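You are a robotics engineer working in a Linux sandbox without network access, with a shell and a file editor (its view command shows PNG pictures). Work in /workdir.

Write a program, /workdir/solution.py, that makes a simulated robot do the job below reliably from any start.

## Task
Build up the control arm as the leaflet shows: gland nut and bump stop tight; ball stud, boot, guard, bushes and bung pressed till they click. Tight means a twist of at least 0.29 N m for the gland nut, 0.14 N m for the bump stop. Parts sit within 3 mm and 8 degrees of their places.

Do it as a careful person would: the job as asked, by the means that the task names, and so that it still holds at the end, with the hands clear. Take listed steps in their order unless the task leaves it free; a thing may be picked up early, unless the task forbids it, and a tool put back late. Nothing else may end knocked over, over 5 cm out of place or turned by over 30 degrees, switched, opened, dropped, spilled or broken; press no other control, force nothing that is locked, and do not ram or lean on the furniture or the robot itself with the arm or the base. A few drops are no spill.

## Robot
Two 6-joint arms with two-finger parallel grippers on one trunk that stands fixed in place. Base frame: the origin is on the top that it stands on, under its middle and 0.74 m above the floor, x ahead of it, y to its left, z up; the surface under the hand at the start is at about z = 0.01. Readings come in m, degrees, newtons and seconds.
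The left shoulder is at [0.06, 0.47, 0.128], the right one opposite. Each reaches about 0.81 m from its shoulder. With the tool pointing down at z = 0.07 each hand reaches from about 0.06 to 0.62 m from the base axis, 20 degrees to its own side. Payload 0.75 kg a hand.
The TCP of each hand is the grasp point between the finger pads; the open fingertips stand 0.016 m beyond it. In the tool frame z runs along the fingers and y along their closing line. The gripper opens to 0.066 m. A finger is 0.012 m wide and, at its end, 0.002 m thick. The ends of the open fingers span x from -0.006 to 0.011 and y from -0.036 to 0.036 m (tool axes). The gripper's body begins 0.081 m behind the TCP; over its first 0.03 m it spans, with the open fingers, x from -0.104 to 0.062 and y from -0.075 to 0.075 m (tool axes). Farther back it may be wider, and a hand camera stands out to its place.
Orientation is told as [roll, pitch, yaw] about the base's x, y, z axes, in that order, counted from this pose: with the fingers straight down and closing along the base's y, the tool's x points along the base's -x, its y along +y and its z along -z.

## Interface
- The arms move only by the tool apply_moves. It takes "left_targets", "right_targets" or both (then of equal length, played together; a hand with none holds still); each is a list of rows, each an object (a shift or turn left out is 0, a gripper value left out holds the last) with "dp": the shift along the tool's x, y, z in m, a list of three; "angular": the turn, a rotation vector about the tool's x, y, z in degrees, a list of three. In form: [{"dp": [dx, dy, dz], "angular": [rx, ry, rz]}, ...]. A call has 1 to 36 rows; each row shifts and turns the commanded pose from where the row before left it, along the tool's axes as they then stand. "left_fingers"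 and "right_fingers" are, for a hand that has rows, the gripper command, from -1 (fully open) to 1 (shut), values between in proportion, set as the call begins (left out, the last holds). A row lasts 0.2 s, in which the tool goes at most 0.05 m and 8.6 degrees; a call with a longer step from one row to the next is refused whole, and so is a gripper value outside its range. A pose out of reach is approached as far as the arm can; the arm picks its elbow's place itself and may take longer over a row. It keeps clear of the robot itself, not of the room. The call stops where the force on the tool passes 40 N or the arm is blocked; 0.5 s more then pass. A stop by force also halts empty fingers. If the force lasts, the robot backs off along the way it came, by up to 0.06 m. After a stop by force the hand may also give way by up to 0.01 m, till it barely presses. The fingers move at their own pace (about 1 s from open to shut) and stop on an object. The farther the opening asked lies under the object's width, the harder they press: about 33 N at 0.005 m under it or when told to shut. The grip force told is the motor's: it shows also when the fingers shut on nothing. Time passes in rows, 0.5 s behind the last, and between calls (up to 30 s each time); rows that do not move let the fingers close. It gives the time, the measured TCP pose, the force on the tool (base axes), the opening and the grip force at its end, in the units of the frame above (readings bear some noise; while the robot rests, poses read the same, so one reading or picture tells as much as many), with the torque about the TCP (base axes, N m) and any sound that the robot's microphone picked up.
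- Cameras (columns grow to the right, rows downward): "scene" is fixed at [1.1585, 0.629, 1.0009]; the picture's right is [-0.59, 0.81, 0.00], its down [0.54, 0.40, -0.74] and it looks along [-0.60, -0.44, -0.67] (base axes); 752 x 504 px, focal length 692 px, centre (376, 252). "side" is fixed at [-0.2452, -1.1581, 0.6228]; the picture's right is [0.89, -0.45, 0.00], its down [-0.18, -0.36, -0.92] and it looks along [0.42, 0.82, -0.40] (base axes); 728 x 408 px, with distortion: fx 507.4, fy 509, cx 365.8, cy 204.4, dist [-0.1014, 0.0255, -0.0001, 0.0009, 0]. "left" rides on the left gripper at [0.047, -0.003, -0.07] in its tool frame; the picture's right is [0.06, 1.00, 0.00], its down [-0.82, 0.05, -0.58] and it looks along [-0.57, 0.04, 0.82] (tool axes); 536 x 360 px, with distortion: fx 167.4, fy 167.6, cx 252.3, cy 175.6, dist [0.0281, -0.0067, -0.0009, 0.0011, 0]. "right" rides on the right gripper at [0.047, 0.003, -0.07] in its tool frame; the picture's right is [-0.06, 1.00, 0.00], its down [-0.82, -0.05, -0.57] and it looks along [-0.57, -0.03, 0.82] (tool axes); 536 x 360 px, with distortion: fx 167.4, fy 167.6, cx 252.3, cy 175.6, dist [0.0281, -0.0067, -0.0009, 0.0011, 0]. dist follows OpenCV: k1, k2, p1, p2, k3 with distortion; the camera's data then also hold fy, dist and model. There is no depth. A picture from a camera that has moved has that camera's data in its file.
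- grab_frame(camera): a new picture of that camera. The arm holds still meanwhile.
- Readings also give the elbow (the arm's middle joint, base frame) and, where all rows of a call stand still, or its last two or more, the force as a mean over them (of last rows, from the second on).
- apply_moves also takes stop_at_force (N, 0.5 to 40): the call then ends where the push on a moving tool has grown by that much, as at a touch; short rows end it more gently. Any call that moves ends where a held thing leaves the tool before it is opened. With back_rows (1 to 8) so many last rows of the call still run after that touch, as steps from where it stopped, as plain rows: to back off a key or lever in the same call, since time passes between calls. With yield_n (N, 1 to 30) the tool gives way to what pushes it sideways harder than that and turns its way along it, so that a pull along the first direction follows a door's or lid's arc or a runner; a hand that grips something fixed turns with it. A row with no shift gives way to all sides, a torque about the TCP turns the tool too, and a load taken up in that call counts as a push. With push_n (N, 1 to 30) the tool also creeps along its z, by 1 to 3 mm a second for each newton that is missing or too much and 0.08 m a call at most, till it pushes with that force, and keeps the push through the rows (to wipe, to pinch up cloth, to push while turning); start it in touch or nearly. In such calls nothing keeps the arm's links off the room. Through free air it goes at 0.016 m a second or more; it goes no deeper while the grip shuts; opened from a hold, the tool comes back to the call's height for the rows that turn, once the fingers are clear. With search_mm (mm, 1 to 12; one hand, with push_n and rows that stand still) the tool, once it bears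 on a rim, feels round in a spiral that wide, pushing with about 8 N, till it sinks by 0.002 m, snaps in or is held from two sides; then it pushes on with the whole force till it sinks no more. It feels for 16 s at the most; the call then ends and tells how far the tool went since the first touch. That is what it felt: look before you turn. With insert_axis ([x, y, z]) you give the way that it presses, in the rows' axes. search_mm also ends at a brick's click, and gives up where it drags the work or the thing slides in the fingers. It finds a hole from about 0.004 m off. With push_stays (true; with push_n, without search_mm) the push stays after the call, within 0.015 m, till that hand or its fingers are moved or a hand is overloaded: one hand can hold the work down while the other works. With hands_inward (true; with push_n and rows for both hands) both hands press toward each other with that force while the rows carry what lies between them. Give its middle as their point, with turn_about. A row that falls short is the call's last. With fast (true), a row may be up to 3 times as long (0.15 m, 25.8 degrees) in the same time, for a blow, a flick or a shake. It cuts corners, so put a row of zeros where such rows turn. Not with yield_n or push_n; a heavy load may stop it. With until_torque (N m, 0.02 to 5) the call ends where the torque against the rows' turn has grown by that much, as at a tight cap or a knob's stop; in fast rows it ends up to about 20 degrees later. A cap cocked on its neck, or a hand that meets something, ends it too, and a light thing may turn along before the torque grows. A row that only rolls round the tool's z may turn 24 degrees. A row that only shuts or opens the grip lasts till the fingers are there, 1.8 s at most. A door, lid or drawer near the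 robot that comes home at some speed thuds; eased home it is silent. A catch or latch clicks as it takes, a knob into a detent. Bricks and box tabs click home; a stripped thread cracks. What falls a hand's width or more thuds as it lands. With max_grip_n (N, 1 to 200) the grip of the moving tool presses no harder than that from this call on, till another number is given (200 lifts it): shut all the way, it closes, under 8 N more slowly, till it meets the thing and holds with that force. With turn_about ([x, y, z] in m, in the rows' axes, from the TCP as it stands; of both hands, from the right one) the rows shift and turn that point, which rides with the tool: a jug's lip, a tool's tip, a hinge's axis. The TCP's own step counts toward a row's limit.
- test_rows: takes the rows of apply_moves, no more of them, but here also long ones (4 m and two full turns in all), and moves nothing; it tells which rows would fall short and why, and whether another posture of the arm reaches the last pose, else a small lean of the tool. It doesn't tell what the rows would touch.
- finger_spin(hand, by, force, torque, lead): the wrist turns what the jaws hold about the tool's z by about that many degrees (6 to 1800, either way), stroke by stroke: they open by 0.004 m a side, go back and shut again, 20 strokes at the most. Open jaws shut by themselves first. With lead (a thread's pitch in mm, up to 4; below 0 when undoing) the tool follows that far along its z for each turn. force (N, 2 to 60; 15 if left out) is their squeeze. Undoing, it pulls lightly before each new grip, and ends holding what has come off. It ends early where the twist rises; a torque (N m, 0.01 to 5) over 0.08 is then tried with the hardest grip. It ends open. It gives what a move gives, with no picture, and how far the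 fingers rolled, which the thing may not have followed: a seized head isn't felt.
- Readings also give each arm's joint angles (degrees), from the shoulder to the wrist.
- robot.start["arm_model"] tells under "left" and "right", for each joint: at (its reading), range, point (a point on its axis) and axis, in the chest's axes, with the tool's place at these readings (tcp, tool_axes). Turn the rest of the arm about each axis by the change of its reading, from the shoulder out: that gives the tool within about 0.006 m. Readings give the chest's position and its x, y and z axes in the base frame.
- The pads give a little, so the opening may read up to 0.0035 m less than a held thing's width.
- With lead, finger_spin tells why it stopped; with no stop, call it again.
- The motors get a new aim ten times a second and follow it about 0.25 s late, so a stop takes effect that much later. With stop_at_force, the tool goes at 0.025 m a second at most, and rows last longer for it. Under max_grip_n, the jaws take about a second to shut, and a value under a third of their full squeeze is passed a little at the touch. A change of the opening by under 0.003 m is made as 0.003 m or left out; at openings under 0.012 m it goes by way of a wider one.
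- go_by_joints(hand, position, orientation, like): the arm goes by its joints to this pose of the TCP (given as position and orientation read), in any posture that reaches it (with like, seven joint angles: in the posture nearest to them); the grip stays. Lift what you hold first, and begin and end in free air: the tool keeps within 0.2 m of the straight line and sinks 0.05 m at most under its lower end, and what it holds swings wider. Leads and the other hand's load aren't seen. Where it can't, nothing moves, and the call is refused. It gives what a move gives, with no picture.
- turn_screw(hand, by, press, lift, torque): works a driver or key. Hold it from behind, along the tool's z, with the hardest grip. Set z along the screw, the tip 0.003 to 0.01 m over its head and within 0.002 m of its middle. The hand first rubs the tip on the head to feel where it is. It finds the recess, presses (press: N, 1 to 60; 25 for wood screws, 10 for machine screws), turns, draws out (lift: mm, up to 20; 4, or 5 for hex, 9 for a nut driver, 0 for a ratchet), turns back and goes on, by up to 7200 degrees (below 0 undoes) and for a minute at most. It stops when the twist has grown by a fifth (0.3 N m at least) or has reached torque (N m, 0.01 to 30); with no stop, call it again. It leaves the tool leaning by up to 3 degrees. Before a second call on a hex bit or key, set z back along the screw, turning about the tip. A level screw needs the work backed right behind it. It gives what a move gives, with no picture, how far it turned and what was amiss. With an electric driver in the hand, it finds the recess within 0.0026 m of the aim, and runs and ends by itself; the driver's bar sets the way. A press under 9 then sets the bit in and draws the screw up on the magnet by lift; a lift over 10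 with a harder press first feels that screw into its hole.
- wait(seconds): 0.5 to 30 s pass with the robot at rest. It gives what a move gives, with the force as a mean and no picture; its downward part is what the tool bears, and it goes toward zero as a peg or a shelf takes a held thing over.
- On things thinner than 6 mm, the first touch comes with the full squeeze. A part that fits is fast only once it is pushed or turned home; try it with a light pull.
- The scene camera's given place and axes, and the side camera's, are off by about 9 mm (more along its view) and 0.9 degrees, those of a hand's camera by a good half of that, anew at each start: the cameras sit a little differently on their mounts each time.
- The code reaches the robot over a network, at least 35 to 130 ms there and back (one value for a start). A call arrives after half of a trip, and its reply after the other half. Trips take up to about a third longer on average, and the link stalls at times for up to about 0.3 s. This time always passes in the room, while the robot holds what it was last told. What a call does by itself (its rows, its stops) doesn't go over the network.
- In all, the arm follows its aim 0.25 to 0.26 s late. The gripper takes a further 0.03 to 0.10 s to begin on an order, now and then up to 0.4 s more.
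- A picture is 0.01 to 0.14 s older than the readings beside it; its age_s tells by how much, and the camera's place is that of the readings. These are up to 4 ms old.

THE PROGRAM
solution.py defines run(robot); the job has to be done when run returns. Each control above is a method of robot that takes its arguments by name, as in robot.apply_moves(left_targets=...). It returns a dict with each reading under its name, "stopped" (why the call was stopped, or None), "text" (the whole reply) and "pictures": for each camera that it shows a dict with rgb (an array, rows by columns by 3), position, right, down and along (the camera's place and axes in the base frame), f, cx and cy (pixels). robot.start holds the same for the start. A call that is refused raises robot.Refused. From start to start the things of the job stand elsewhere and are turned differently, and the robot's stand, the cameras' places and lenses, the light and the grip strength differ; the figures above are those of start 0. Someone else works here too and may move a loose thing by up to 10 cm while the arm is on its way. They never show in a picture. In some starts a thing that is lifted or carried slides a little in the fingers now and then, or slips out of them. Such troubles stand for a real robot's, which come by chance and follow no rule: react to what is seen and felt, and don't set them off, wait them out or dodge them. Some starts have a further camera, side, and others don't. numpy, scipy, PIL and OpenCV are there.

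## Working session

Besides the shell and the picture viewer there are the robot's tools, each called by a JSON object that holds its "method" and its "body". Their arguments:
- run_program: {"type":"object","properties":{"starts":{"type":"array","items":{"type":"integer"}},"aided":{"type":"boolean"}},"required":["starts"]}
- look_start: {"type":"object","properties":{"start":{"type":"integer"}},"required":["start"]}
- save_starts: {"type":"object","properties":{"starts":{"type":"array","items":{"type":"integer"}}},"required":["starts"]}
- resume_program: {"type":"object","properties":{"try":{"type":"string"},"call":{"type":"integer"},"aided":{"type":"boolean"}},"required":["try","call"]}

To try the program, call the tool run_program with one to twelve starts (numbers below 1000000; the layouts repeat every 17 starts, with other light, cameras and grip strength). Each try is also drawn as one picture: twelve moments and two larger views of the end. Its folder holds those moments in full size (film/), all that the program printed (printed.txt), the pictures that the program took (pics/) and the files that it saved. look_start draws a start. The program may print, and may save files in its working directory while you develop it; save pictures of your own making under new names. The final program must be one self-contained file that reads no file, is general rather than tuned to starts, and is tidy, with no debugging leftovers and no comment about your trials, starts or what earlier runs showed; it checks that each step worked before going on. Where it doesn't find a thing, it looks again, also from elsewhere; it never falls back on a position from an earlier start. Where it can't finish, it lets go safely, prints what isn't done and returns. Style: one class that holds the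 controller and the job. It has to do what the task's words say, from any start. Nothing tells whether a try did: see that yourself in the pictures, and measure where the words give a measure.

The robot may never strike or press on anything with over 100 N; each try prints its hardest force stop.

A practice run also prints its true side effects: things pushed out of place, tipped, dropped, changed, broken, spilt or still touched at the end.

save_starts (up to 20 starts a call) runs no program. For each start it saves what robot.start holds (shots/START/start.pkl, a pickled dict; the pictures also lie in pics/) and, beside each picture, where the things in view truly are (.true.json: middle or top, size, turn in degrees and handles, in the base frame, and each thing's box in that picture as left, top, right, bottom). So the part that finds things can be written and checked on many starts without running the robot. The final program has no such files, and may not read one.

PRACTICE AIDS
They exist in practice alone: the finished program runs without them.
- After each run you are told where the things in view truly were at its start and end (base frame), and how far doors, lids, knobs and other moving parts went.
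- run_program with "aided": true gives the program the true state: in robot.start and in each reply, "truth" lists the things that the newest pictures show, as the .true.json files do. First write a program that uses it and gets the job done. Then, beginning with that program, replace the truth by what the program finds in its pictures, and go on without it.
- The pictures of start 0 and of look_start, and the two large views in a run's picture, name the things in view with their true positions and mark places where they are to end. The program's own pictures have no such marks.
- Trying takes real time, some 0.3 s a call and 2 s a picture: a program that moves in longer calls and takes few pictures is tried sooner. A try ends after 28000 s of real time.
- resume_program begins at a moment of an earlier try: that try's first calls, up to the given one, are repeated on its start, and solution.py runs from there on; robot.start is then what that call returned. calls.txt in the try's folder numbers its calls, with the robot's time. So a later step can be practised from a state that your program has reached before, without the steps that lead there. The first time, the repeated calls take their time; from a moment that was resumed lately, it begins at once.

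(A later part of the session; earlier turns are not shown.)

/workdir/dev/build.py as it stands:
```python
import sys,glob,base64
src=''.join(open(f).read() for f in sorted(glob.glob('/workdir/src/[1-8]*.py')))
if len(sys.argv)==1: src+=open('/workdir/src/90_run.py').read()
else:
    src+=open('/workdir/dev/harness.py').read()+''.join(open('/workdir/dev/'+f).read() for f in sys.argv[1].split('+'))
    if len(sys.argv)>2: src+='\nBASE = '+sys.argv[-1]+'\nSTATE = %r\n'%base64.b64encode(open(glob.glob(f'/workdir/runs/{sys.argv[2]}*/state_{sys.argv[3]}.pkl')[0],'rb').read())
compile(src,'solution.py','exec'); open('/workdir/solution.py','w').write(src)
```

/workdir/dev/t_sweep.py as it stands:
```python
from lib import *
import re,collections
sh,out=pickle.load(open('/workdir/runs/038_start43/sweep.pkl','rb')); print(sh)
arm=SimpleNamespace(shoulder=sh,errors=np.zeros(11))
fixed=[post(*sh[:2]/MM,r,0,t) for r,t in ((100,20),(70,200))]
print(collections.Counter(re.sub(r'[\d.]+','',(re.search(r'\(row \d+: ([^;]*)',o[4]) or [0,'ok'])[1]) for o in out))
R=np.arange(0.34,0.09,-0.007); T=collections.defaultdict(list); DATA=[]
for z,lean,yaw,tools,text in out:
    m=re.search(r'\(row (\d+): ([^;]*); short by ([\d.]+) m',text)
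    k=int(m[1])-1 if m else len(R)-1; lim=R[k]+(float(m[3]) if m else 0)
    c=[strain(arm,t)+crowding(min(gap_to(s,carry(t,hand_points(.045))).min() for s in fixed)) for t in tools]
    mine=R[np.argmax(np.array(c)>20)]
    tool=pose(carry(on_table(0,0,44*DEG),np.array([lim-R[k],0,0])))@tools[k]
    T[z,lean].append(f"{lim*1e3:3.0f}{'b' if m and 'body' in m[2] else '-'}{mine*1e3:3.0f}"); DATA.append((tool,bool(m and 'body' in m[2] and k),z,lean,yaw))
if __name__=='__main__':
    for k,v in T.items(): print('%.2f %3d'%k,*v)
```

```bash
cd /workdir; sed -n 1,420p src/50_core.py
```

```text
# ---------------------------------------------------------------- the job

STILL = {"dp": [0, 0, 0]}
TOUCH, HARDEST = 6, 34
# Where the left hand looks from (x, y, z, yaw, pitch); the right hand mirrors it.
GAUGE_STATIONS = [(0.36, 0.22, 0.16, -100, -25), (0.4, 0.12, 0.15, -45, 0), (0.3, 0.05, 0.2, 0, 0),
                  (0.22, 0, 0.14, 20, -15), (0.22, 0.1, 0.15, -20, -25)]
TABLE_STATIONS = [(0.16, 0.18, 0.24, 0, 20), (0.16, 0.18, 0.24, 45, 20), (0.28, 0.34, 0.24, 90, 0),
                  (0.46, 0.26, 0.24, 90, 20), (0.46, 0.42, 0.24, 45, 0), (0.52, 0.5, 0.24, 45, 0),
                  (0.58, 0.5, 0.24, 0, -20), (0.28, 0.58, 0.24, -90, 0)]
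REAR_STATIONS = [(0.12, 0.17, 0.24, -150, 0), (0, 0.2, 0.24, -180, 0), (0.26, 0.62, 0.24, 150, 0)]
SEARCH_SHIFTS = [(0, 0, 0, 0, 0), (-0.02, 0.03, 0.01, -35, 0), (0, 0.04, 0.02, 25, 0)]
PARKED = (0.32, 0.5, 0.22, -10, 0)
TABLE = grid(np.arange(-0.16, 0.76, 0.004), np.arange(-0.68, 0.68, 0.004), [0])


def station_pose(arm, station):
    x, y, z, yaw, pitch = station
    return tool_pose((x, arm.side * y, z), arm.side * yaw, pitch)


def row_of(step):
    return {"dp": step[:3, 3].tolist(), "angular": (turn_vector(step[:3, :3]) / DEG).tolist()}


def whitener(covariance):
    return np.linalg.inv(np.linalg.cholesky(covariance))


class Job:
    """The controller and the job. A mishap that calls for a new attempt raises RuntimeError."""

    def __init__(self, robot):
        self.robot, self.readings = robot, robot.start
        self.sounds = []
        self.arms = [SimpleNamespace(
            hand=hand, side=side, errors=np.zeros(len(ARM_DOUBT)), sightings=[], held=None, parked=False,
            shoulder=np.add(robot.start["chest position"], robot.start["arm_model"][hand]["point"][1]))
            for hand, side in zip(HANDS, (1, -1))]
        for arm in self.arms:
            arm.stated_mount = inverse(self.read(arm)) @ make_view(robot.start["pictures"][arm.hand]).read
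            arm.mount = arm.stated_mount
        self.fixed = MAST + [post(*arm.shoulder[:2] / MM, radius, 0, top) for arm in self.arms
                             for radius, top in ((100, 20), (70, 200))]
        self.fixture = self.leaflet = self.lost = None
        self.things, self.todo, self.fitted, self.balked = [], list(STEPS), [], []

    @property
    def step(self):
        return self.todo[0]

    @property
    def clicks(self):
        """How many more push fits have clicked home than have popped loose during this fitting."""
        return self.sounds.count("snap") - self.sounds.count("pop")

    # ------------------------------------------------------------ moving

    def act(self, control, **arguments):
        """Calls a control of the robot, and keeps its readings and what was heard."""
        try:
            self.readings = getattr(self.robot, control)(**arguments)
        except self.robot.Refused as refusal:
            raise RuntimeError(f"the robot refused a move ({refusal})") from refusal
        self.sounds += re.findall("snap|pop", str(self.readings.get("heard")))
        return self.readings

    def read(self, arm):
        angles = Rotation.from_euler("xyz", self.readings[arm.hand + "_orientation"], degrees=True)
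        return pose(self.readings[arm.hand + "_position"], angles.as_matrix() @ TOOL_DOWN)

    def tool(self, arm):
        return true_pose(arm.shoulder, arm.errors, self.read(arm))

    def opening(self, arm):
        return self.readings[arm.hand + "_gripper_width"]

    def load(self, arm):
        """The force and the torque on the tool."""
        return np.r_[self.readings[arm.hand + "_ft_force"], self.readings[arm.hand + "_ft_torque"]]

    def play(self, arm, rows, opening=None, **options):
        """Runs rows, and checks that they ran to their end and that nothing was lost."""
        if opening is not None:
            options[arm.hand + "_fingers"] = float(np.clip(1 - 2 * opening / WIDEST, -1, 1))
        arm.parked = False
        for first in range(0, len(rows), 36):
            reply = self.act("apply_moves", **{arm.hand + "_targets": rows[first:first + 36]}, **options)
            if arm.held is not None and self.opening(arm) < 0.5 * self.step.width:
                arm.held, self.lost = None, self.tool(arm)[:3, 3]
                raise RuntimeError("it slipped out of the fingers")
            short = max(map(float, re.findall(r"short by ([\d.]+) m", reply["text"])), default=0)
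            if short > 0.006 or reply["stopped"] and not {"push_n", "stop_at_force", "until_torque"} & set(options):
                self.balked.append(self.tool(arm))
                raise RuntimeError(f"the {arm.hand} arm stopped: {reply['stopped'] or 'out of reach'}")

    def move(self, arm, *stations, pace=0.04, **options):
        """Takes the tool through true poses, in straight lines, by at most pace in a row."""
        way = [self.read(arm)]
        for station in stations:
            end = read_pose(arm.shoulder, arm.errors, within(arm, station))
            twist = twist_of(inverse(way[-1]) @ end)
            way += between(way[-1], end, 1 + int(max(np.linalg.norm(twist[:3]) / pace,
                                                     np.linalg.norm(twist[3:]) / (8.3 * DEG))))
        self.play(arm, [row_of(inverse(a) @ b) for a, b in zip(way, way[1:])], **options)

    def lift(self, arm, distance, **options):
        tool = self.tool(arm)
        self.move(arm, *between(tool, raised(tool, distance), 1 + int(distance / 0.018)), **options)

    def sink(self, arm, goal):
        """Comes down on a pose in steps, each of which takes up what the joints'
        friction has left over from the one before. Tells whether the way was free."""
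        for stride in [0.008, 0.014] + [0.02] * 12:
            height = (self.tool(arm) - goal)[2, 3]
            if height < MM or self.load(arm)[2] > TOUCH:
                break
            self.move(arm, raised(goal, max(0.4 * height - 2 * MM, height - stride, 0)), pace=0.005, stop_at_force=19)
            if self.readings["stopped"]:
                break
        return (self.tool(arm) - goal)[2, 3] < 2 * MM

    def press(self, arm, force, rows=6, **options):
        """Creeps straight down, however the tool leans, till it pushes lightly."""
        self.play(arm, [STILL] * rows, push_n=force, insert_axis=(-self.tool(arm)[2, :3]).tolist(), **options)

    def exert(self, arm, force, anchor=None, **options):
        """Has a tool that bears on something push with this force, straight down, and draws it
        back over a read pose. Each soft joint is sent as far beyond its place as its share asks."""
        read = self.read(arm)
        anchor = read if anchor is None else raised(anchor, (read - anchor)[2, 3])
        slopes = jacobian(arm.shoulder, arm_joints(arm.shoulder, read))
        twist = slopes @ (slopes.T @ (self.load(arm) - force * np.eye(6)[2]) / STIFFNESS)
        step = twist_of(inverse(read) @ anchor) + adjoint(pose(rotation=read[:3, :3].T)) @ twist
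        self.play(arm, [row_of(nudge(step / 2))] * 2, **options)

    def relax(self, arm):
        """Takes back a push that the soft joints keep up."""
        for _ in range(3):
            if self.load(arm)[2] > 3 or np.hypot(*self.load(arm)[:2]) > 6:
                self.exert(arm, 0)

    def gaps(self, points, ignored=None):
        """How far points are from all that is known to stand on the table."""
        solids = self.fixed + [thing.post for thing in self.things + self.fitted if thing is not ignored]
        gaps = [gap_to(solid, points) for solid in solids]
        if self.fixture is not None:
            local = carry(inverse(self.fixture), points)
            gaps += [gap_to(solid, local) for solid in FIXTURE]
        if self.leaflet is not None:
            gaps.append(gap_to_leaflet(carry(inverse(self.leaflet), points)))
        return np.min(gaps, 0)

    def crowding(self, tools, points, ignored=None):
        return crowding(self.gaps(np.array([carry(tool, points) for tool in tools]), ignored).min(1))

    def travel(self, arm, goal, **options):
        """Goes up, round and down to a pose, on the lowest way that keeps clear."""
        start, points = self.tool(arm), hand_points(self.opening(arm))
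        if arm.held is not None:
            points = np.r_[points, carry(arm.held, circles(self.step.kind.profile))]
        floor = 0.025 + max([0.05] + [step.kind.height for step in self.todo[arm.held is not None:]])
        ways = []
        for height, reach in ((0, REACH), (0.12, REACH), (0.165, REACH), (0.165, 0.45), (0.29, 0.5)):
            up, over = (within(arm, raised(end, max(max(height, floor) - carry(end, points)[:, 2].min(), 0)), reach)
                        for end in (start, goal))
            swing = swing_between(arm, up, over)
            cost = self.crowding(between(start, up, 3) + swing + between(over, within(arm, goal), 3), points).sum()
            ways.append((cost + 0.2 * len(ways), [up, *swing, goal]))
        self.move(arm, *min(ways, key=lambda way: way[0])[1], **options)

    def park(self, arm):
        if not arm.parked:
            self.travel(arm, station_pose(arm, PARKED))
            arm.parked = True

    def make_room(self, arm):
        self.park(self.arms[arm is self.arms[0]])

    # ------------------------------------------------------------ seeing

    def look(self, arm):
        view = make_view(self.robot.grab_frame(camera=arm.hand)["pictures"][arm.hand])
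        view.arm, view.opening, view.held = arm, self.opening(arm), arm.held
        view.tool_read = view.read @ inverse(arm.stated_mount)
        return self.locate(view)

    def locate(self, view):
        """Works out where a hand's picture was truly taken, and how high the fixed things in it are."""
        arm = view.arm
        view.camera = true_pose(arm.shoulder, arm.errors, view.tool_read) @ arm.mount
        view.masked = cover(view, [carry(inverse(arm.mount), body) for shape in (FINGER, KNUCKLE)
                                   for body in both_fingers(shape, view.opening)], 4)
        view.masked[:3] = view.masked[-3:] = view.masked[:, :3] = view.masked[:, -3:] = True
        if self.leaflet is not None:
            bodies = [corners_of(solid) for solid in self.fixed + [thing.post for thing in self.fitted]]
            bodies += [carry(self.fixture, corners_of(solid)) for solid in FIXTURE] + [carry(self.leaflet, LEAFLET)]
            for body in sorted(bodies, key=lambda body: body[:, 2].max()):
                view.relief[cover(view, [carry(inverse(view.camera), body)], 2)] = body[:, 2].max()
        return view

    def fit_mount(self, arm, views):
        """Finds how the camera sits on the hand, from where the open fingers show."""
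        steady = SimpleNamespace(**vars(views[0]))
        steady.image = np.percentile([view.rgb for view in views], 70, axis=0).astype(np.float32) @ OPPONENT.T
        steady.masked = np.zeros_like(steady.masked)
        for shift in sorted(grid((0, -6, 6), (0, -6, 6), (0, -12, 12)) * MM, key=np.linalg.norm):
            fingers = fit_outline(steady, inverse(arm.stated_mount @ pose(shift)), partial(finger_outline, WIDEST),
                                  spread([4, 4, 7], 0.35, arm.stated_mount), 25)
            if fingers.support > 0.88:
                arm.mount = inverse(fingers.pose)
                return True
        return False

    def search_fixture(self, view):
        """Finds the clamped control arm wherever it stands before the robot."""
        places = grid(np.arange(0.2, 0.5, 0.012), np.arange(-0.25, 0.25, 0.012), np.arange(-24, 25, 4) * DEG)
        edges = solids_outline(FIXTURE, view.camera[:3, 3] - places.mean(0))
        matches, shares = rate_places(view, slope_maps(view, 4), edges[edges[:, 6] > 0.6][::3], level_poses(places))
        fits = [self.fit_fixture(view, on_table(*places[k]), 15, 4, 14)
                for k in best_places(places, matches / (shares + 0.15), [0.03, 0.03, 6 * DEG], 6)]
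        return max(fits, key=lambda fit: fit.count * fit.support)

    def fit_fixture(self, view, guess, shift, angle, reach):
        guess = inverse(view.camera) @ guess
        doubt = spread(shift, angle, inverse(guess)) + spread([shift, shift, 0], [0, 0, angle / 2])
        return fit_outline(view, guess, partial(solids_outline, FIXTURE), doubt, reach)

    def gauge(self, view, fit):
        """Keeps a picture's sighting of the fixture, and fits the arms' errors to all so far."""
        fit = self.fit_fixture(view, view.camera @ fit.pose, 20, 5, 4)
        if fit.support < 0.6 or fit.count < 130:
            return False
        to_tool = adjoint(view.arm.mount @ fit.pose)
        doubt = to_tool @ np.linalg.inv(fit.knowledge / 4 + np.eye(6)) @ to_tool.T + spread(0.5, 0.15)
        view.arm.sightings.append((view.tool_read, view.arm.mount @ fit.pose, whitener(doubt)))

        def residuals(values):
            rows = []
            for arm, errors in zip(self.arms, values[3:].reshape(2, -1)):
                rows += [weights @ twist_of(inverse(true_pose(arm.shoulder, errors, read))
                                            @ on_table(*values[:3]) @ inverse(seen))
                         for read, seen, weights in arm.sightings]
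                # The errors all but cancel in the place of a tool held straight ahead.
                ahead = tool_pose(arm.shoulder + 0.45 * X_AXIS)
                rows += [errors / ARM_DOUBT, (true_pose(arm.shoulder, errors, ahead) - ahead)[:3, 3] / (1.5 * MM)]
            return np.concatenate(rows)

        seen = view.camera @ fit.pose
        values = robust_fit(residuals, np.r_[seen[:2, 3], np.arctan2(seen[1, 0], seen[0, 0]),
                                             self.arms[0].errors, self.arms[1].errors])
        self.fixture = on_table(*values[:3])
        self.arms[0].errors, self.arms[1].errors = values[3:].reshape(2, -1)
        return True

    def visit(self, arm, tools):
        """Takes a picture at each of the tool's poses."""
        views = []
        for tool in tools:
            self.travel(arm, tool, opening=WIDEST)
            views.append(self.look(arm))
        return views

    def tour(self, arm, stations):
        self.make_room(arm)
        return self.visit(arm, [station_pose(arm, station) for station in stations])

    def survey(self):
        """Measures the arms' errors, and finds the fixture, the leaflet and the parts."""
        views = []
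        for arm in self.arms[::-1]:
            for shift in SEARCH_SHIFTS:
                own = self.tour(arm, np.add(GAUGE_STATIONS + TABLE_STATIONS, shift))
                if self.fit_mount(arm, own) and self.gauge(own[2], self.search_fixture(self.locate(own[2]))):
                    break
            else:
                raise RuntimeError("the control arm wasn't found")
            for view in (own[k] for k in (3, 4, 1, 0)):
                self.gauge(view, self.fit_fixture(self.locate(view), self.fixture, 5, 1.5, 12))
            views += own
        views = [self.locate(view) for view in views]
        place = find_furniture([view for view in views if view.camera[0, 3] > 0.42], BIN_EDGES, 1.5)
        self.fixed.append(slab(carry(place, BIN.corners * 1.1)[:, :2] / MM, 0, BIN.top / MM, ()))
        self.leaflet = find_furniture([view for view in views if abs(view.camera[1, 3]) < 0.33], LEAFLET_EDGES, 0.63)
        self.scan([self.locate(view) for view in views], TABLE[TABLE[:, 0] > 0])

    def floor(self, centre, radius):
        """The points near a place on which a thing may rest: on the table, the plate or the control arm."""
        points = TABLE[apart(TABLE, centre) < radius]
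        inside = [gap_to(solid, carry(inverse(self.fixture), points)) < 0 for solid in FIXTURE[:4]]
        return np.vstack([points[~inside[0]]] + [points[on] + solid.top * Z_AXIS for on, solid in zip(inside, FIXTURE)])

    def scan(self, views, points):
        """Brings the list of standing things up to date, as far as the views show these points."""
        names = [step.name for step in self.todo] + ["nest"]
        dubious = self.step.name if self.lost is not None else None
        found = find_things(views, points[points[:, 2] == 0], [(name, [np.eye(4)]) for name in dict.fromkeys(names)], 8)
        unseen = [thing for thing in self.things if apart(points, thing.middle).min() > 0.004 or not any(
            covered(view, thing.pose[:3, 3]) and in_sight(view, shows(view, corners_of(thing.post))).mean() > 0.7
            for view in views)]
        self.things = likeliest(unseen + [thing for thing in found
                                          if thing.score > (0.7 if thing.name == dubious else 0.45)], names)

    def standing(self, near):
        """The step's part that stands nearest to a place, if one is known."""
        return min((thing for thing in self.things if thing.name == self.step.name),
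                   key=lambda thing: apart(thing.middle, near), default=None)

    def forget(self, thing):
        self.things = [other for other in self.things if gap_to(other.post, thing.middle * [1, 1, 0]) > 0]

    def nearest_arm(self, point):
        """The arm nearest to a point, with the other out of its way, and the point's bearing from it."""
        arm = min(self.arms, key=lambda arm: apart(arm.shoulder, point))
        self.make_room(arm)
        return arm, np.arctan2(*(point - arm.shoulder)[1::-1]) / DEG

    def look_round(self, centre):
        """Views from above a place, and the points that they are to show."""
        arm, bearing = self.nearest_arm(centre)
        distance = max(apart(centre, arm.shoulder), 0.25)
        x, y, _ = carry(on_table(*arm.shoulder[:2], bearing * DEG), distance * X_AXIS)
        return (self.visit(arm, [tool_pose((x, y, 0.22), bearing + yaw) for yaw in (-120, -40, 40, 120)]),
                self.floor(centre, 0.25))

    def look_over(self, shift):
        """Views of the whole table, and the points that they are to show."""
        stations = np.add(GAUGE_STATIONS[1:3] + TABLE_STATIONS + REAR_STATIONS, shift)
        stations[:, 2] = np.maximum(stations[:, 2], 0.2)
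        return [view for arm in self.arms for view in self.tour(arm, stations)], self.floor(TABLE[0], np.inf)

    def inspect(self, centre):
        """Looks at a place aslant from all round; gives the part as it lies there, if it does."""
        step, (arm, bearing) = self.step, self.nearest_arm(centre)
        lowest, tools = 0.032 + max(step.kind.height, 2 * step.kind.radius), []
        choices = grid((0, 0.03, 0.06, 0.1), (-30, -15, 0, 15, 30), (0.4, 0.6, 0.8))
        for yaw in (-135, -45, 45, 135):
            options = [tool_pose((*centre[:2], lowest + rise), bearing + yaw + swing)
                       @ pose(X_AXIS * (slant * (lowest + rise + 0.06) - 0.047)) for rise, swing, slant in choices]
            costs = (np.abs(choices - (0, 0, 0.8)) @ (100, 0.1, 20) + [strain(arm, tool) for tool in options]
                     + 3 * self.crowding(options, hand_points(WIDEST)))
            tools += [options[costs.argmin()]] * bool(costs.min() < 30)
        if not tools:
            return None
        views = self.visit(arm, tools)
        self.scan(views, self.floor(centre, 0.15))
        wanted = [(step.name, ways) for tilt in (0, *step.kind.tilts)
                  for ways in np.array_split(attitudes(step.kind, tilt, 12), 6) if len(ways)]
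        things = [study(views, step.name, thing.pose)
                  for thing in find_things(views, self.open_floor(self.floor(centre, 0.035)), wanted, 1)]
        return max((thing for thing in things if thing.score > 0.5 and thing.evidence > 15),
                   key=lambda thing: thing.evidence, default=None)

    def open_floor(self, points):
        """Those of the points on which no other kind of thing is surely known to stand."""
        for thing in self.things:
            if thing.score > 0.7 and thing.name != self.step.name:
                points = points[gap_to(thing.post, points) > 0.005]
        return points

    def recover(self):
        """Finds a lost part, however it lies: where it was, round there, or anywhere else."""
        step, leads = self.step, [self.lost]
        searches = [partial(self.look_round, self.lost)] + [partial(self.look_over, shift) for shift in SEARCH_SHIFTS]
        wanted = [(step.name, attitudes(step.kind, tilt, 15)) for tilt in (0, *step.kind.tilts)]
        while leads or searches:
            if leads:
                thing = self.inspect(leads.pop(0))
                if thing:
                    self.forget(thing)
                    self.lost = thing.middle
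                    return thing
            else:
                views, points = searches.pop(0)()
                self.scan(views, points)
                found = likeliest(find_things(views, self.open_floor(points), wanted, 12), [step.name] * 5)
                leads = [thing.middle for thing in found if thing.score > 0.4]
        raise LookupError(f"the {step.name} wasn't found")

    def look_past(self, arm, margin=0.27):
        """Measures how the held part sits in the fingers, and gives the view with the part masked."""
        view, kind = self.look(arm), self.step.kind
        guess, grip = inverse(arm.mount) @ arm.held, inverse(arm.held) @ pose(FINGERTIP)
        outline = partial(squashed_outline, kind, grip[:3, 1], view.opening / (2 * kind.radius) if kind.soft else 1)
        fit = fit_outline(view, guess, outline, spread(1, [0.5, 0.7, 0.1], grip), 5)
        if fit.support < 0.7:
            slid = max((fit_outline(view, guess @ grip @ nudge(tilt * DEG * np.eye(6)[4]) @ inverse(grip),
                                    outline, spread([4, 1, 4], [0.5, 6, 0.1], grip), 12)
                        for tilt in range(-30, 31, 10)), key=lambda fit: fit.support * fit.count ** 0.25)
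            if slid.support > fit.support + margin:
                fit = slid
        arm.held = arm.mount @ fit.pose
        view.masked |= cover(view, [carry(fit.pose, circles(kind.profile[k:k + 2]))
                                    for k in range(len(kind.profile) - 1)], 4)
        return view

    # ------------------------------------------------------------ picking and placing

    def best_turn(self, arm, place, grasp, rise, points, ignored=None):
        """The cost of the best turn about a part's axis for a grasp, and the grasp so turned.
        The arm has to reach it also when it is higher by rise."""
        tools = place @ YAWS @ grasp
        costs = np.array([cost + max(strain(arm, tool), strain(arm, raised(tool, rise))) if cost < 100 else np.inf
                          for cost, tool in zip(grazing(tools, self.step.span), tools)])
        reached = np.isfinite(costs)
        if reached.any():
            costs[reached] += self.crowding(tools[reached], points, ignored)
        for balk in self.balked:
            costs += 15 * (apart(tools[:, :3, 3], balk[:3, 3]) < 0.05) * ((tools * balk)[:, :3, :3].sum((1, 2)) > 2.8)
        return costs.min(), YAWS[costs.argmin()] @ grasp

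    def seat_turn(self, arm, grasp):
        step = self.step
        return self.best_turn(arm, raised(self.fixture @ pose(step.seat), step.rest), grasp,
                              step.top - step.rest + 0.008, HAND_BODY)

    def plan(self, thing):
        """Chooses the arm and the grasp: one with which the part can be fitted, if there is
        one, and else one with which it can be put down more upright, or at a better place."""
        step, plans, tilt = self.step, [], np.arccos(np.clip(thing.pose[2, 2], -1, 1)) / DEG
```

```bash
cd /workdir; sed -n 420,793p src/50_core.py
```

```text
        step, plans, tilt = self.step, [], np.arccos(np.clip(thing.pose[2, 2], -1, 1)) / DEG
        leans = LEANS if tilt < 30 else np.outer((1, -1), tilt - np.array([0, 20, 32, 38, 41, 44, 47, 50])).ravel()
        for arm, lean, fitting in product(self.arms, leans, (True, False)):
            if not fitting or abs(lean) <= step.lean:
                hold = step.hold if abs(lean) < 115 else min(step.hold + 0.007, step.kind.height - 0.003)
                cost, grasp = self.best_turn(arm, thing.pose, grasp_of(step.grip if fitting else hold, lean), 0.015,
                                             hand_points(step.span), thing)
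                if np.isfinite(cost):
                    cost += ((min(abs(lean), 36) / 9) ** 2 + self.seat_turn(arm, grasp)[0] if fitting
                             else landing(step, grasp)[0] + (min(abs(lean), 40) / 20) ** 2)
                depth = thing.post.top - carry(thing.pose @ grasp, FINGER[:4])[:, 2].min()
                plans.append(SimpleNamespace(cost=cost, arm=arm, grasp=grasp, depth=depth, fitting=fitting))
        return min(plans, key=lambda plan: plan.cost)

    def approach(self):
        """Brings an open hand over the part, following it if it was moved meanwhile."""
        near = carry(self.fixture, self.step.seat)
        for _ in range(5):
            if self.lost is None and not self.standing(near):
                self.scan(*self.look_round(near))
                self.lost = None if self.standing(near) else near
            thing = self.standing(near) if self.lost is None else self.recover()
            plan, near = self.plan(thing), thing.middle
            if plan.cost > (250 if self.lost is None else 700):
                self.doubt(thing, "no hand gets at it")
            self.make_room(plan.arm)
            self.travel(plan.arm, raised(thing.pose @ plan.grasp, plan.depth + 0.05), opening=WIDEST)
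            if self.lost is not None:
                return thing, plan
            self.scan([self.look(plan.arm)], self.floor(near, 0.11))
            thing = self.standing(near)
            if thing and apart(thing.middle, near) < 0.015 and plan.cost + 30 > self.crowding(
                    [thing.pose @ plan.grasp], hand_points(self.step.span), thing)[0]:
                return thing, plan
        raise RuntimeError("it doesn't stay where it was seen")

    def doubt(self, thing, reason):
        """Gives up an attempt, so that the next begins with a close look at the part."""
        self.forget(thing)
        self.lost = thing.middle
        raise RuntimeError(reason)

    def pick(self, thing, plan):
        """Takes a last close look at the part, and picks it up."""
        arm, step = plan.arm, self.step
        self.move(arm, raised(thing.pose @ plan.grasp, plan.depth + 0.012), pace=0.015)
        seen = examine([self.look(arm)], step.name, thing.pose)
        if seen.score < 0.4 and (self.lost is None or thing.score < 0.65):
            self.doubt(thing, "it is no longer there")
        place = raised(seen.pose, seen.lift) if seen.score >= 0.4 else thing.pose
        self.play(arm, [STILL], step.span)
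        if not self.sink(arm, place @ plan.grasp):
            self.balked.append(self.tool(arm))
            self.doubt(thing, "the fingers didn't get round it")
        self.forget(thing)
        if not self.take(arm, place):
            self.doubt(thing, "the fingers didn't shut on it")

    def shut(self, arm, **options):
        """Shuts the fingers, and tells whether they stop at the part's width."""
        for _ in range(4):
            before = self.opening(arm)
            self.play(arm, [STILL], 0, **options)
            if before - self.opening(arm) < 2 * MM:
                break
        return abs(self.opening(arm) - self.step.width) < 0.006

    def take(self, arm, place):
        """Shuts the fingers on the part at this place and lifts it; tells whether they met it."""
        self.lift(arm, MM, opening=0, max_grip_n=12 if self.step.kind.soft else 200)
        if not self.shut(arm):
            return False
        arm.held = inverse(self.tool(arm)) @ place
        arm.held[1, 3] = 0
        self.lift(arm, 0.04)
        self.look_past(arm)
        return True

    def let_go(self, arm, opening, clearance):
        """Opens the fingers and raises their tips to a height."""
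        self.relax(arm)
        arm.held = None
        self.play(arm, [STILL], opening, max_grip_n=200)
        self.lift(arm, max(clearance - carry(self.tool(arm), FINGERTIP)[2], 0) + 0.008)

    def free_place(self, arm):
        """A free place to put the held part on, from which a hand can take it on, and the tool's pose for that."""
        step, grasp = self.step, inverse(arm.held)
        tilt = landing(step, grasp)[1]
        straight = grasp_of(step.grip, 0)
        taker = min(self.arms, key=lambda other: self.seat_turn(other, straight)[0] + 5 * (other is not arm))
        spots = grid(np.arange(0.08, 0.5, 0.01), np.arange(-0.55, 0.55, 0.01), [0])
        room = self.gaps(spots) - step.kind.radius
        ample = 0.05 if grasp[2, 2] < -0.85 else 0.09
        merits = np.minimum(room, ample) / 0.01 - 3 * apart(spots, self.tool(arm)[:3, 3])
        for other in (arm, taker if tilt < step.lean + 45 else arm):
            merits -= (np.maximum(np.abs(apart(spots, other.shoulder) - 0.38) - 0.12, 0) / 0.03) ** 2
        options = [(np.inf, None, None)]
        for k, attitude in product(best_places(spots, (merits + 20) * (room > 0.008), 0.04, 8),
                                   attitudes(step.kind, tilt, 30)):
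            thing = thing_at(step.name, pose(spots[k]) @ attitude, 0.5)
            cost, turned = self.best_turn(arm, thing.pose, grasp, 0.03, hand_points(step.span))
            if (cost - merits[k] < min(option[0] for option in options)
                    and self.gaps(spots[k]) > thing.post.radius + 0.005):
                options.append((cost + self.plan(thing).cost - merits[k], thing, thing.pose @ turned))
        cost, thing, tool = min(options, key=lambda option: option[0])
        if cost > 300:
            raise LookupError(f"there is no room to put the {step.name} down")
        return thing, tool

    def put_down(self, arm):
        """Sets the held part down on the table, to be taken in another grip."""
        for _ in range(3):
            thing, tool = self.free_place(arm)
            self.travel(arm, raised(tool, 0.07))
            self.scan([self.look_past(arm)], self.floor(thing.middle, 0.09))
            if self.gaps(thing.middle * [1, 1, 0]) > thing.post.radius + 0.003:
                break
        self.sink(arm, self.aim(arm, raised(thing.pose, 3 * MM)))
        if carry(self.tool(arm), FINGERTIP)[2] > carry(tool, FINGERTIP)[2] + 0.012:
            self.balked.append(self.tool(arm))
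            raise RuntimeError("something is where it was to be put down")
        self.press(arm, 3)
        if self.lost is None and thing.pose[2, 2] > 0.99:
            self.things.append(thing)
        else:
            self.lost = thing.middle
        self.let_go(arm, self.step.span, thing.post.top + 0.015)

    def aim(self, arm, place):
        """The tool pose that has the held part's axis at a place, with the least turn."""
        part = self.tool(arm) @ arm.held
        return pose(place[:3, 3], turn(np.cross(part[:3, 2], place[:3, 2])) @ part[:3, :3]) @ inverse(arm.held)

    # ------------------------------------------------------------ fitting

    def hover(self, arm):
        """Brings the hand over the seat, and gives the seat's pose as it is seen from there."""
        step, seat = self.step, self.fixture @ pose(self.step.seat)
        cost, grasp = self.seat_turn(arm, grasp_of(0, 0) if arm.held is None else inverse(arm.held))
        if cost > 250:
            raise RuntimeError("the hand can't bring it to its seat")
        self.make_room(arm)
        self.travel(arm, raised(seat @ grasp, step.top + 0.04))
        self.move(arm, raised(seat @ grasp, step.top + 0.014), pace=0.006)
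        view = self.look(arm) if arm.held is None else self.look_past(arm)
        fit = self.fit_fixture(view, self.fixture, 1.5, 0.4, 5)
        return view.camera @ fit.pose @ pose(step.seat) if fit.support > 0.5 and fit.count > 40 else seat

    def engage(self, arm, seat):
        """Lowers the part till it rests in its seat, feeling round where it catches."""
        step = self.step
        rest = max(step.rest, step.ledge - carry(inverse(arm.held), FINGER[:4])[:, 2].min())

        def foot():
            return (inverse(seat) @ self.tool(arm) @ arm.held)[2, 3]

        for gate in sorted({step.top, step.rim, rest}, reverse=True):
            through = max(gate - 0.006, rest + 0.002)
            if foot() > gate + 0.003:
                self.sink(arm, self.aim(arm, raised(seat, gate + 2 * MM)))
            for _ in range(4):
                before = foot()
                self.press(arm, 4)
                if not through < foot() < before - MM:
                    break
            if foot() > through:
                self.press(arm, 7, search_mm=3)
                seat[:2, 3] = (self.tool(arm) @ arm.held)[:2, 3]
            if foot() > through + (0.004 if step.torque else 0.0015):
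                raise RuntimeError("it caught on the way into its seat")
            if foot() < rest + 0.002:
                break

    def press_home(self, arm, most):
        """Pushes harder and harder till the part clicks. A stacked part gets the whole
        push, since a click may come from one beneath it."""
        anchor = self.read(arm)
        for _ in range(7):
            if (self.step.stacked or self.clicks < 1) and self.load(arm)[2] < most - 2:
                self.exert(arm, min(self.load(arm)[2] + 8, most), anchor, max_grip_n=200)

    def wrist(self, arm):
        return arm_joints(arm.shoulder, self.read(arm))[5] / DEG

    def roll(self, arm, angle, **options):
        """Turns the wrist by an angle, as far as it can go; tells how far that was (degrees)."""
        before = self.wrist(arm)
        angle = np.clip(before + angle, -165, 165) - before
        count = 1 + int(abs(angle) / 24)
        self.play(arm, [{"angular": [0, 0, float(angle / count)]}] * count, **options)
        return self.wrist(arm) - before

    def tighten(self, arm):
        """Turns on little by little with the hardest grip; tells whether the twist was reached."""
        self.play(arm, [STILL] * 2, 0, max_grip_n=200)
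        twists = [0]
        while len(twists) < 12 and min(twists[-2:]) < self.step.torque:
            self.roll(arm, 2.5)
            twists.append(self.load(arm)[5])
        return min(twists[-2:]) >= self.step.torque

    def on_axis(self, arm, place, point):
        """The tool pose that has a point of the tool at a place, as straight as the arm's reach allows."""
        rotation = self.tool(arm)[:3, :3]
        tools = [pose(place[:3, 3], turn(share * np.cross(place[:3, 2], rotation[:, 2])) @ rotation) @ pose(-point)
                 for share in (1, 0.7, 0.4, 0)]
        return next((tool for tool in tools if np.allclose(within(arm, tool), tool)), tools[-1])

    def screw(self, arm, seat):
        """Turns the part down its thread, stroke by stroke; tells whether it came tight."""
        step, foot, stops = self.step, self.step.rest, 0
        for _ in range(12):
            if arm.held is None:
                self.relax(arm)
                self.play(arm, [STILL], step.width + 0.016)
                self.roll(arm, -150 - self.wrist(arm))
                centred = self.on_axis(arm, raised(seat, max(foot, step.home) + 6 * MM), FINGERTIP * Z_AXIS)
                self.sink(arm, raised(centred, 6 * MM))
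                for _ in range(2):
                    self.move(arm, centred, pace=0.003)
            arm.held = None
            if not self.shut(arm, max_grip_n=20):
                return False
            foot -= self.roll(arm, 130 - self.wrist(arm), until_torque=0.1) / 360 * PITCH
            if self.readings["stopped"]:
                stops += 1
                # A part that binds high on its thread is first turned back, to let it right itself.
                if foot > step.home + 0.002 and stops < 3:
                    foot -= self.roll(arm, -120) / 360 * PITCH
                elif self.tighten(arm):
                    return True
        return False

    def probe(self, arm, seat):
        """Presses on the part with the fingertips; tells whether it is as low as it should be."""
        opening, height = self.step.probe
        goal = self.on_axis(arm, raised(seat, height), FINGERTIP)
        self.move(arm, raised(goal, max(self.step.rim - height, 0) + 0.014), opening=opening, pace=0.01)
        self.play(arm, [STILL], opening)
        self.sink(arm, raised(goal, 2 * MM))
        self.sink(arm, raised(goal, -5 * MM))
        proud = self.step.rest - self.step.home if self.step.push else 0
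        felt = -0.0028 < (self.tool(arm) - goal)[2, 3] < 0.0028 + proud
        if felt and self.step.push:
            self.press_home(arm, HARDEST)
        self.let_go(arm, opening + 0.004, max(self.step.top, height) + 0.01)
        return felt

    def install(self, arm):
        """Sets the held part into its seat."""
        step, self.sounds = self.step, []
        seat = self.hover(arm)
        self.engage(arm, seat.copy())
        if step.push:
            self.press_home(arm, step.push)
        if step.probe is None and self.clicks < 1:
            raise RuntimeError("it didn't click")
        return seat

    def finish(self, arm, seat):
        """Makes fast a part that is in its seat, and lets go of it; tells whether it is home."""
        step = self.step
        for _ in range(2):
            tight = not step.torque or self.screw(arm, seat)
            self.let_go(arm, step.span, max(step.rim, step.home + step.kind.height) + 0.01)
            down = step.push and self.clicks > 0 or self.probe(arm, seat)
            if down and tight and (self.sounds[-1:] == ["snap"] or not step.push):
                self.lift(arm, max(step.top + 0.02 - carry(self.tool(arm), FINGERTIP)[2], 0.005))
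                self.fitted.append(thing_at(step.name, raised(self.fixture @ pose(step.seat), step.home), 1))
                return True
        return False

    def mend(self, arm):
        """Presses the nearest push fit again if one has popped and not clicked back."""
        fits = [step for step in STEPS[:-len(self.todo)] if step.push and step.probe is not None]
        if self.clicks < 0 and fits:
            self.todo.insert(0, min(fits[::-1], key=lambda step: apart(step.seat, self.step.seat)))
            try:
                self.probe(arm, self.hover(arm))
                if self.clicks < 0:
                    print(f"The {self.step.name} may have come loose.")
            finally:
                self.todo.pop(0)

    def take_back(self, arm, seat):
        """Takes a part that won't go home out of its seat."""
        step = self.step
        tips = max(step.ledge + MM, step.rest + step.grip)
        self.play(arm, [STILL], step.span)
        self.sink(arm, self.on_axis(arm, raised(seat, tips), FINGERTIP))
        self.take(arm, raised(seat, tips - step.grip))

    def holds_well(self, arm):
        step, grasp = self.step, inverse(arm.held)
        return (-grasp[2, 2] > np.cos((step.lean + 6) * DEG) and self.seat_turn(arm, grasp)[0] < 250
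                and abs(carry(grasp, FINGER[:4])[:, 2].min() + MM - step.grip) < 0.003 + 0.1 * step.grip)

    def fetch(self, afresh):
        """Gives an arm that holds the part so that it can be fitted; afresh asks for a new grip."""
        arm, fitting = next((arm for arm in self.arms if arm.held is not None), None), not afresh
        for _ in range(7):
            if arm:
                if fitting and self.holds_well(arm):
                    return arm
                self.put_down(arm)
            thing, plan = self.approach()
            arm, fitting = plan.arm, plan.fitting
            self.pick(thing, plan)
        raise RuntimeError("no hand got a good hold on it")

    def back_off(self):
        """Takes the hands out of touch after a mishap."""
        for arm in self.arms:
            if arm.held is not None:
                self.relax(arm)
                self.lift(arm, max(self.step.top + 0.03 - (self.tool(arm) @ arm.held)[2, 3], 0.01))
                self.look_past(arm, 0.17)
            elif not arm.parked:
                self.let_go(arm, self.opening(arm) + 0.01, 0.16)

    def do_step(self):
        """Fits the next part; after a mishap it goes on from wherever the part then is."""
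        step, stage = self.step, "fetch"
        self.balked, self.lost = [], None
        for attempt in range(12):
            try:
                if attempt:
                    self.back_off()
                if stage == "finish":
                    seat = self.hover(arm)
                else:
                    stage = "fetch"
                    arm = self.fetch(afresh=attempt % 3 == 2)
                    stage = "install"
                    seat = self.install(arm)
                    stage = "finish"
                if self.finish(arm, seat):
                    self.mend(arm)
                    return
                self.take_back(arm, seat)
                stage, self.lost = "fetch", seat[:3, 3]
                raise RuntimeError("it didn't go home")
            except RuntimeError as mishap:
                print(f"{step.name}: {mishap}; trying again")
                if (stage == "install" and arm.held is None and step.probe is not None
                        and apart(self.lost, carry(self.fixture, step.seat)) < 0.02):
                    stage = "finish"
        raise LookupError(f"the {step.name} couldn't be fitted")

    def withdraw(self):
        """Puts down what a hand still holds, and takes both hands clear."""
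        for _ in range(3):
            try:
                self.back_off()
                for arm in self.arms:
                    if arm.held is not None:
                        self.put_down(arm)
                    self.park(arm)
                return
            except (LookupError, RuntimeError) as mishap:
                print(f"The hands aren't clear yet, since {mishap}.")

    def build(self):
        """Does the leaflet's steps in their order, and tells what isn't done."""
        try:
            self.survey()
            while self.todo:
                self.do_step()
                self.todo.pop(0)
            print("The control arm is built up.")
        except (LookupError, RuntimeError) as failure:
            print(f"Stopped, since {failure}. Not done: {', '.join(step.name for step in self.todo)}.")
        self.withdraw()
```

```bash
cd /workdir/dev; python3 build.py; python3 t_sweep.py; cat x13.py; cat lib.py
```

```text
[ 0.06  -0.47   0.128]
Counter({"the arm would meet the robot's body": 113, 'ok': 19})
0.02   0 153b172 177b158 175b144 180b158 162b151 133b144 154b151 179b158 175b144 179b158 161b172
0.02 -20 130b298 164b137 174b144 197b165 177b186 202b186 189b186 196b165 178b144 169b137 137b298
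0.02  20 227b200 197b165 180b144 169b137 140b123 116b116 132b123 166b137 175b144 199b165 214b200
0.02 -40 122b340 149b165 171b144 208b165 212b340 215b340 209b340 213b165 181b144 154b165 129b340
0.06   0 141b172 165b158 165b144 167b158 148b151 123b144 142b151 165b158 165b144 168b158 148b172
0.06 -20 131b249 158b137 164b144 175b165 159b186 139b186 153b186 175b165 166b144 160b137 137b249
0.06  20 159b200 177b165 166b144 161b137 142b116 123b116 137b116 158b137 164b144 178b165 162b200
0.06 -40 134b340 150b123 163b144 189b165 187b214 214b340 190b214 193b165 166b144 154b123 138b340
0.12   0  95-172  95-158  95-144  95-158  95-144  95-137  95-144  99b158  95-144  95-158  95-172
0.12 -20  95-179  95-116 101b144 113b165 106b179  95-186 103b179 100b165 102b144 100b116  95-179
0.12  20 103b193 100b165 100b144 103b116  95-116  95-116  95-116  99b116 103b144 112b165 106b193
0.12 -40  95-305  99b102 111b137 135b165 147b214 128b242 145b214 126b165 100b137 100b102  95-305
def run(robot):
    import pickle
    j = Job(robot); arm = j.arms[1]; out = []
    j.travel(arm, tool_pose(arm.shoulder * [1, 1, 0] + carry(on_table(0, 0, 44 * DEG), np.array([0.34, 0, 0.2])), 44))
    for z, lean, yaw in product((0.02, 0.06, 0.12), (0, -20, 20, -40), range(-150, 151, 30)):
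        tools = [tool_pose(arm.shoulder * [1, 1, 0] + carry(on_table(0, 0, 44 * DEG), np.array([r, 0, z])), 44 + yaw, lean) for r in np.arange(0.34, 0.09, -0.007)]
        way = [j.read(arm)] + tools
        r = robot.test_rows(right_targets=[row_of(inverse(a) @ b) for a, b in zip(way, way[1:])])
        out.append((z, lean, yaw, tools, r['text']))
    pickle.dump((arm.shoulder, out), open('sweep.pkl', 'wb'))
import glob,pickle,time
for f in sorted(glob.glob('/workdir/src/[1-8]*.py')): exec(compile(open(f).read(),f,'exec'))
exec(open('/workdir/dev/old_weight.py').read())
from util import pics,sheet,rundir,load
SH={'left':np.array([0.06,0.47,0.128]),'right':np.array([0.06,-0.47,0.128])}
def toolof(s,h): return pose(s[h+'_position'],Rotation.from_euler('xyz',s[h+'_orientation'],degrees=True).as_matrix()@TOOL_DOWN)
def overlay(view,items,sc=2,gamma=0.8):
    im=cv2.resize((255*(view.rgb/255.)**gamma).astype(np.uint8),None,fx=sc,fy=sc,interpolation=cv2.INTER_CUBIC)
    for T,outline in items:
        e=outline(inverse(T)[:3,3]); uv=pixels(view,carry(T,e[:,:3]))
        for p,ok in zip(uv,in_sight(view,uv)):
            if ok: cv2.circle(im,tuple(np.round(((p+.5)*sc-.5)*8).astype(int)),7,(255,0,0),-1,cv2.LINE_AA,3)
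    return im
```

```bash
cd /workdir; cat src/10_geometry.py; cat runs/036_start43/printed.txt | head -40; tail -40 runs/036_start43/calls.txt | cut -c1-200
```

```text
"""Builds up the control arm: ball joint, bushes, sleeves, bump stop and bung.

Every thing is found by fitting its outline to the edges in the hand cameras'
pictures. The clamped arm on its plate also serves as the gauge against which
each robot arm's joint errors are measured.
"""
import re
from functools import partial
from itertools import compress, product
from types import SimpleNamespace

import cv2
import numpy as np
from scipy.spatial.transform import Rotation

MM = 0.001
DEG = np.pi / 180
X_AXIS, Y_AXIS, Z_AXIS = np.eye(3)
HANDS = ("left", "right")


# ---------------------------------------------------------------- poses

def turn(vector):
    """The rotation matrix of a rotation vector."""
    return cv2.Rodrigues(np.asarray(vector, float))[0]


def turn_vector(rotation):
    return Rotation.from_matrix(rotation).as_rotvec()


def pose(position=(0, 0, 0), rotation=np.eye(3)):
    result = np.eye(4)
    result[:3, :3], result[:3, 3] = rotation, position
    return result


def inverse(frame):
    return pose(-frame[:3, :3].T @ frame[:3, 3], frame[:3, :3].T)


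def nudge(twist):
    """The pose given by three shifts and a rotation vector."""
    return pose(twist[:3], turn(twist[3:6]))


def twist_of(frame):
    return np.r_[frame[:3, 3], turn_vector(frame[:3, :3])]


def on_table(x, y, yaw=0.0):
    return pose((x, y, 0), turn(Z_AXIS * yaw))


def shifted(frame, shifts):
    """A stack of poses: a frame moved by each of the shifts."""
    frames = np.tile(frame, (len(shifts), 1, 1))
    frames[:, :3, 3] += shifts
    return frames


def level_poses(places):
    """A stack of poses on the table, from rows of x, y and yaw."""
    frames = shifted(np.eye(4), places * [1, 1, 0])
    frames[:, :3, :3] = Rotation.from_rotvec(places * Z_AXIS).as_matrix()
    return frames


def carry(frame, points):
    return points @ frame[:3, :3].T + frame[:3, 3]


def raised(frame, height):
    return pose(Z_AXIS * height) @ frame


def adjoint(frame):
    """Takes a twist in a frame's own axes into the axes that it is given in."""
    rotation = frame[:3, :3]
    return np.block([[rotation, np.cross(np.eye(3), frame[:3, 3]) @ rotation],
                     [np.zeros((3, 3)), rotation]])


def spread(shift, angle, frame=np.eye(4)):
    """A twist's covariance, from deviations (mm, degrees) in a frame's axes."""
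    scale = np.r_[np.ones(3) * shift * MM, np.ones(3) * angle * DEG]
    root = adjoint(frame) * scale
    return root @ root.T


def unit(vectors):
    return vectors / (np.linalg.norm(vectors, axis=-1, keepdims=True) + 1e-12)


# ---------------------------------------------------------------- the arm

TOOL_DOWN = np.diag([-1.0, 1.0, -1.0])
JOINT_AXES = np.array([Z_AXIS, Y_AXIS, Y_AXIS, Z_AXIS, Y_AXIS, Z_AXIS])
LINKS = np.array([[0.05955, 0, 0.3], [0, 0, 0.2], [0, 0, 0.1], [0, 0, 0.1048],
                  [0, 0, 0.095]])
STIFFNESS = np.array([250, 380, 190, 80, 80, 80])
# How far the six joints, the shoulder's place and its lean may be off their readings.
ARM_DOUBT = np.r_[np.array([1.5, 0.5, 0.5, 3.5, 2.5, 3]) * DEG, np.array([10, 4, 2]) * MM, [0.3 * DEG] * 2]


def arm_chain(shoulder, joints):
    """The tool's pose, and each joint's axis and a point on it."""
    rotation, points, axes = turn(Z_AXIS * joints[0]), [shoulder] * 2, [Z_AXIS]
    for axis, link, angle in zip(JOINT_AXES[1:], LINKS, joints[1:]):
        axes.append(rotation @ axis)
        rotation = rotation @ turn(axis * angle)
        points.append(points[-1] + rotation @ link)
    return pose(points[-1], rotation), np.array(axes), np.array(points[:-1])


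def jacobian(shoulder, joints):
    """The tool's shift and turn, in base axes, for a turn of each joint."""
    tool, axes, points = arm_chain(shoulder, joints)
    return np.c_[np.cross(axes, tool[:3, 3] - points), axes].T


def wrist_offset(shoulder, tool):
    return tool[:3, 3] - tool[:3, 2] * LINKS[3:, 2].sum() - shoulder


def arm_joints(shoulder, tool):
    """The joint angles for a tool pose, with the elbow up and the wrist bent down."""
    wrist = wrist_offset(shoulder, tool)
    upper, fore = np.linalg.norm(LINKS[0]), LINKS[1:3, 2].sum()
    bend = np.arccos(np.clip((wrist @ wrist - upper ** 2 - fore ** 2) / (2 * upper * fore), -1, 1))
    crank = np.arctan2(LINKS[0, 0], LINKS[0, 2])
    waist = np.arctan2(wrist[1], wrist[0])
    lean = (np.arctan2(np.hypot(*wrist[:2]), wrist[2])
            - np.arctan2(fore * np.sin(bend), upper + fore * np.cos(bend)))
    rest = (turn(Z_AXIS * waist) @ turn(Y_AXIS * (lean + bend))).T @ tool[:3, :3]
    return np.array([waist, lean - crank, bend + crank, np.arctan2(rest[1, 2], rest[0, 2]),
                     np.arccos(np.clip(rest[2, 2], -1, 1)), np.arctan2(rest[2, 1], -rest[2, 0])])


def true_pose(shoulder, errors, read):
    """Where the tool is when the arm, with these errors, reads this pose."""
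    tool = arm_chain(np.zeros(3), arm_joints(shoulder, read) + errors[:6])[0]
    return pose(shoulder + errors[6:9], turn([*errors[9:], 0])) @ tool


def read_pose(shoulder, errors, tool):
    """What the arm reads when the tool truly is at this pose."""
    read = tool
    for _ in range(4):
        read = read @ inverse(true_pose(shoulder, errors, read)) @ tool
    return read


def robust_fit(residuals, start):
    """Least squares in which residuals far beyond 3 count little."""
    values = np.array(start, float)
    for _ in range(3):
        base = residuals(values)
        slopes = np.stack([(residuals(values + step) - base) / 1e-6
                           for step in 1e-6 * np.eye(len(values))], 1)
        weights = np.ones(len(base))
        for _ in range(6):
            step = -np.linalg.solve((slopes.T * weights) @ slopes, slopes.T @ (weights * base))
            weights = 1 / (1 + ((base + slopes @ step) / 3) ** 2)
        values += step
    return values


gland nut: it is no longer there; trying again
gland nut: it slipped out of the fingers; trying again
bush sleeve: it slipped out of the fingers; trying again
drain bung: the fingers didn't get round it; trying again
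drain bung: the right arm stopped: out of reach; trying again
drain bung: the right arm stopped: out of reach; trying again
drain bung: the right arm stopped: out of reach; trying again
drain bung: the right arm stopped: out of reach; trying again
drain bung: the right arm stopped: out of reach; trying again
drain bung: the right arm stopped: out of reach; trying again
drain bung: the right arm stopped: out of reach; trying again
drain bung: the right arm stopped: out of reach; trying again
drain bung: the right arm stopped: out of reach; trying again
drain bung: the right arm stopped: out of reach; trying again
drain bung: the right arm stopped: out of reach; trying again
Stopped, since the drain bung couldn't be fitted. Not done: drain bung.
723 1056.8 s grab_frame
724 1061.9 s apply_moves
725 1062.6 s apply_moves
726 1064.6 s apply_moves
727 1067.4 s apply_moves
728 1067.5 s grab_frame
729 1072.5 s apply_moves
730 1073.3 s apply_moves
731 1075.3 s apply_moves
732 1078.0 s apply_moves
733 1078.1 s grab_frame
734 1083.2 s apply_moves
735 1083.9 s apply_moves
736 1085.9 s apply_moves
737 1088.8 s apply_moves
738 1088.9 s grab_frame
739 1093.9 s apply_moves
740 1094.7 s apply_moves
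741 1096.7 s apply_moves
742 1099.4 s apply_moves
743 1099.5 s grab_frame
744 1104.5 s apply_moves
745 1105.3 s apply_moves
746 1107.3 s apply_moves
747 1110.0 s apply_moves
748 1110.1 s grab_frame
749 1115.3 s apply_moves
750 1116.1 s apply_moves
751 1118.2 s apply_moves
752 1120.9 s apply_moves
753 1121.0 s grab_frame
754 1126.1 s apply_moves
755 1126.8 s apply_moves
756 1128.8 s apply_moves
757 1131.9 s apply_moves
758 1131.9 s grab_frame
759 1137.0 s apply_moves
760 1137.7 s apply_moves
761 1139.7 s apply_moves
762 1143.9 s apply_moves
```

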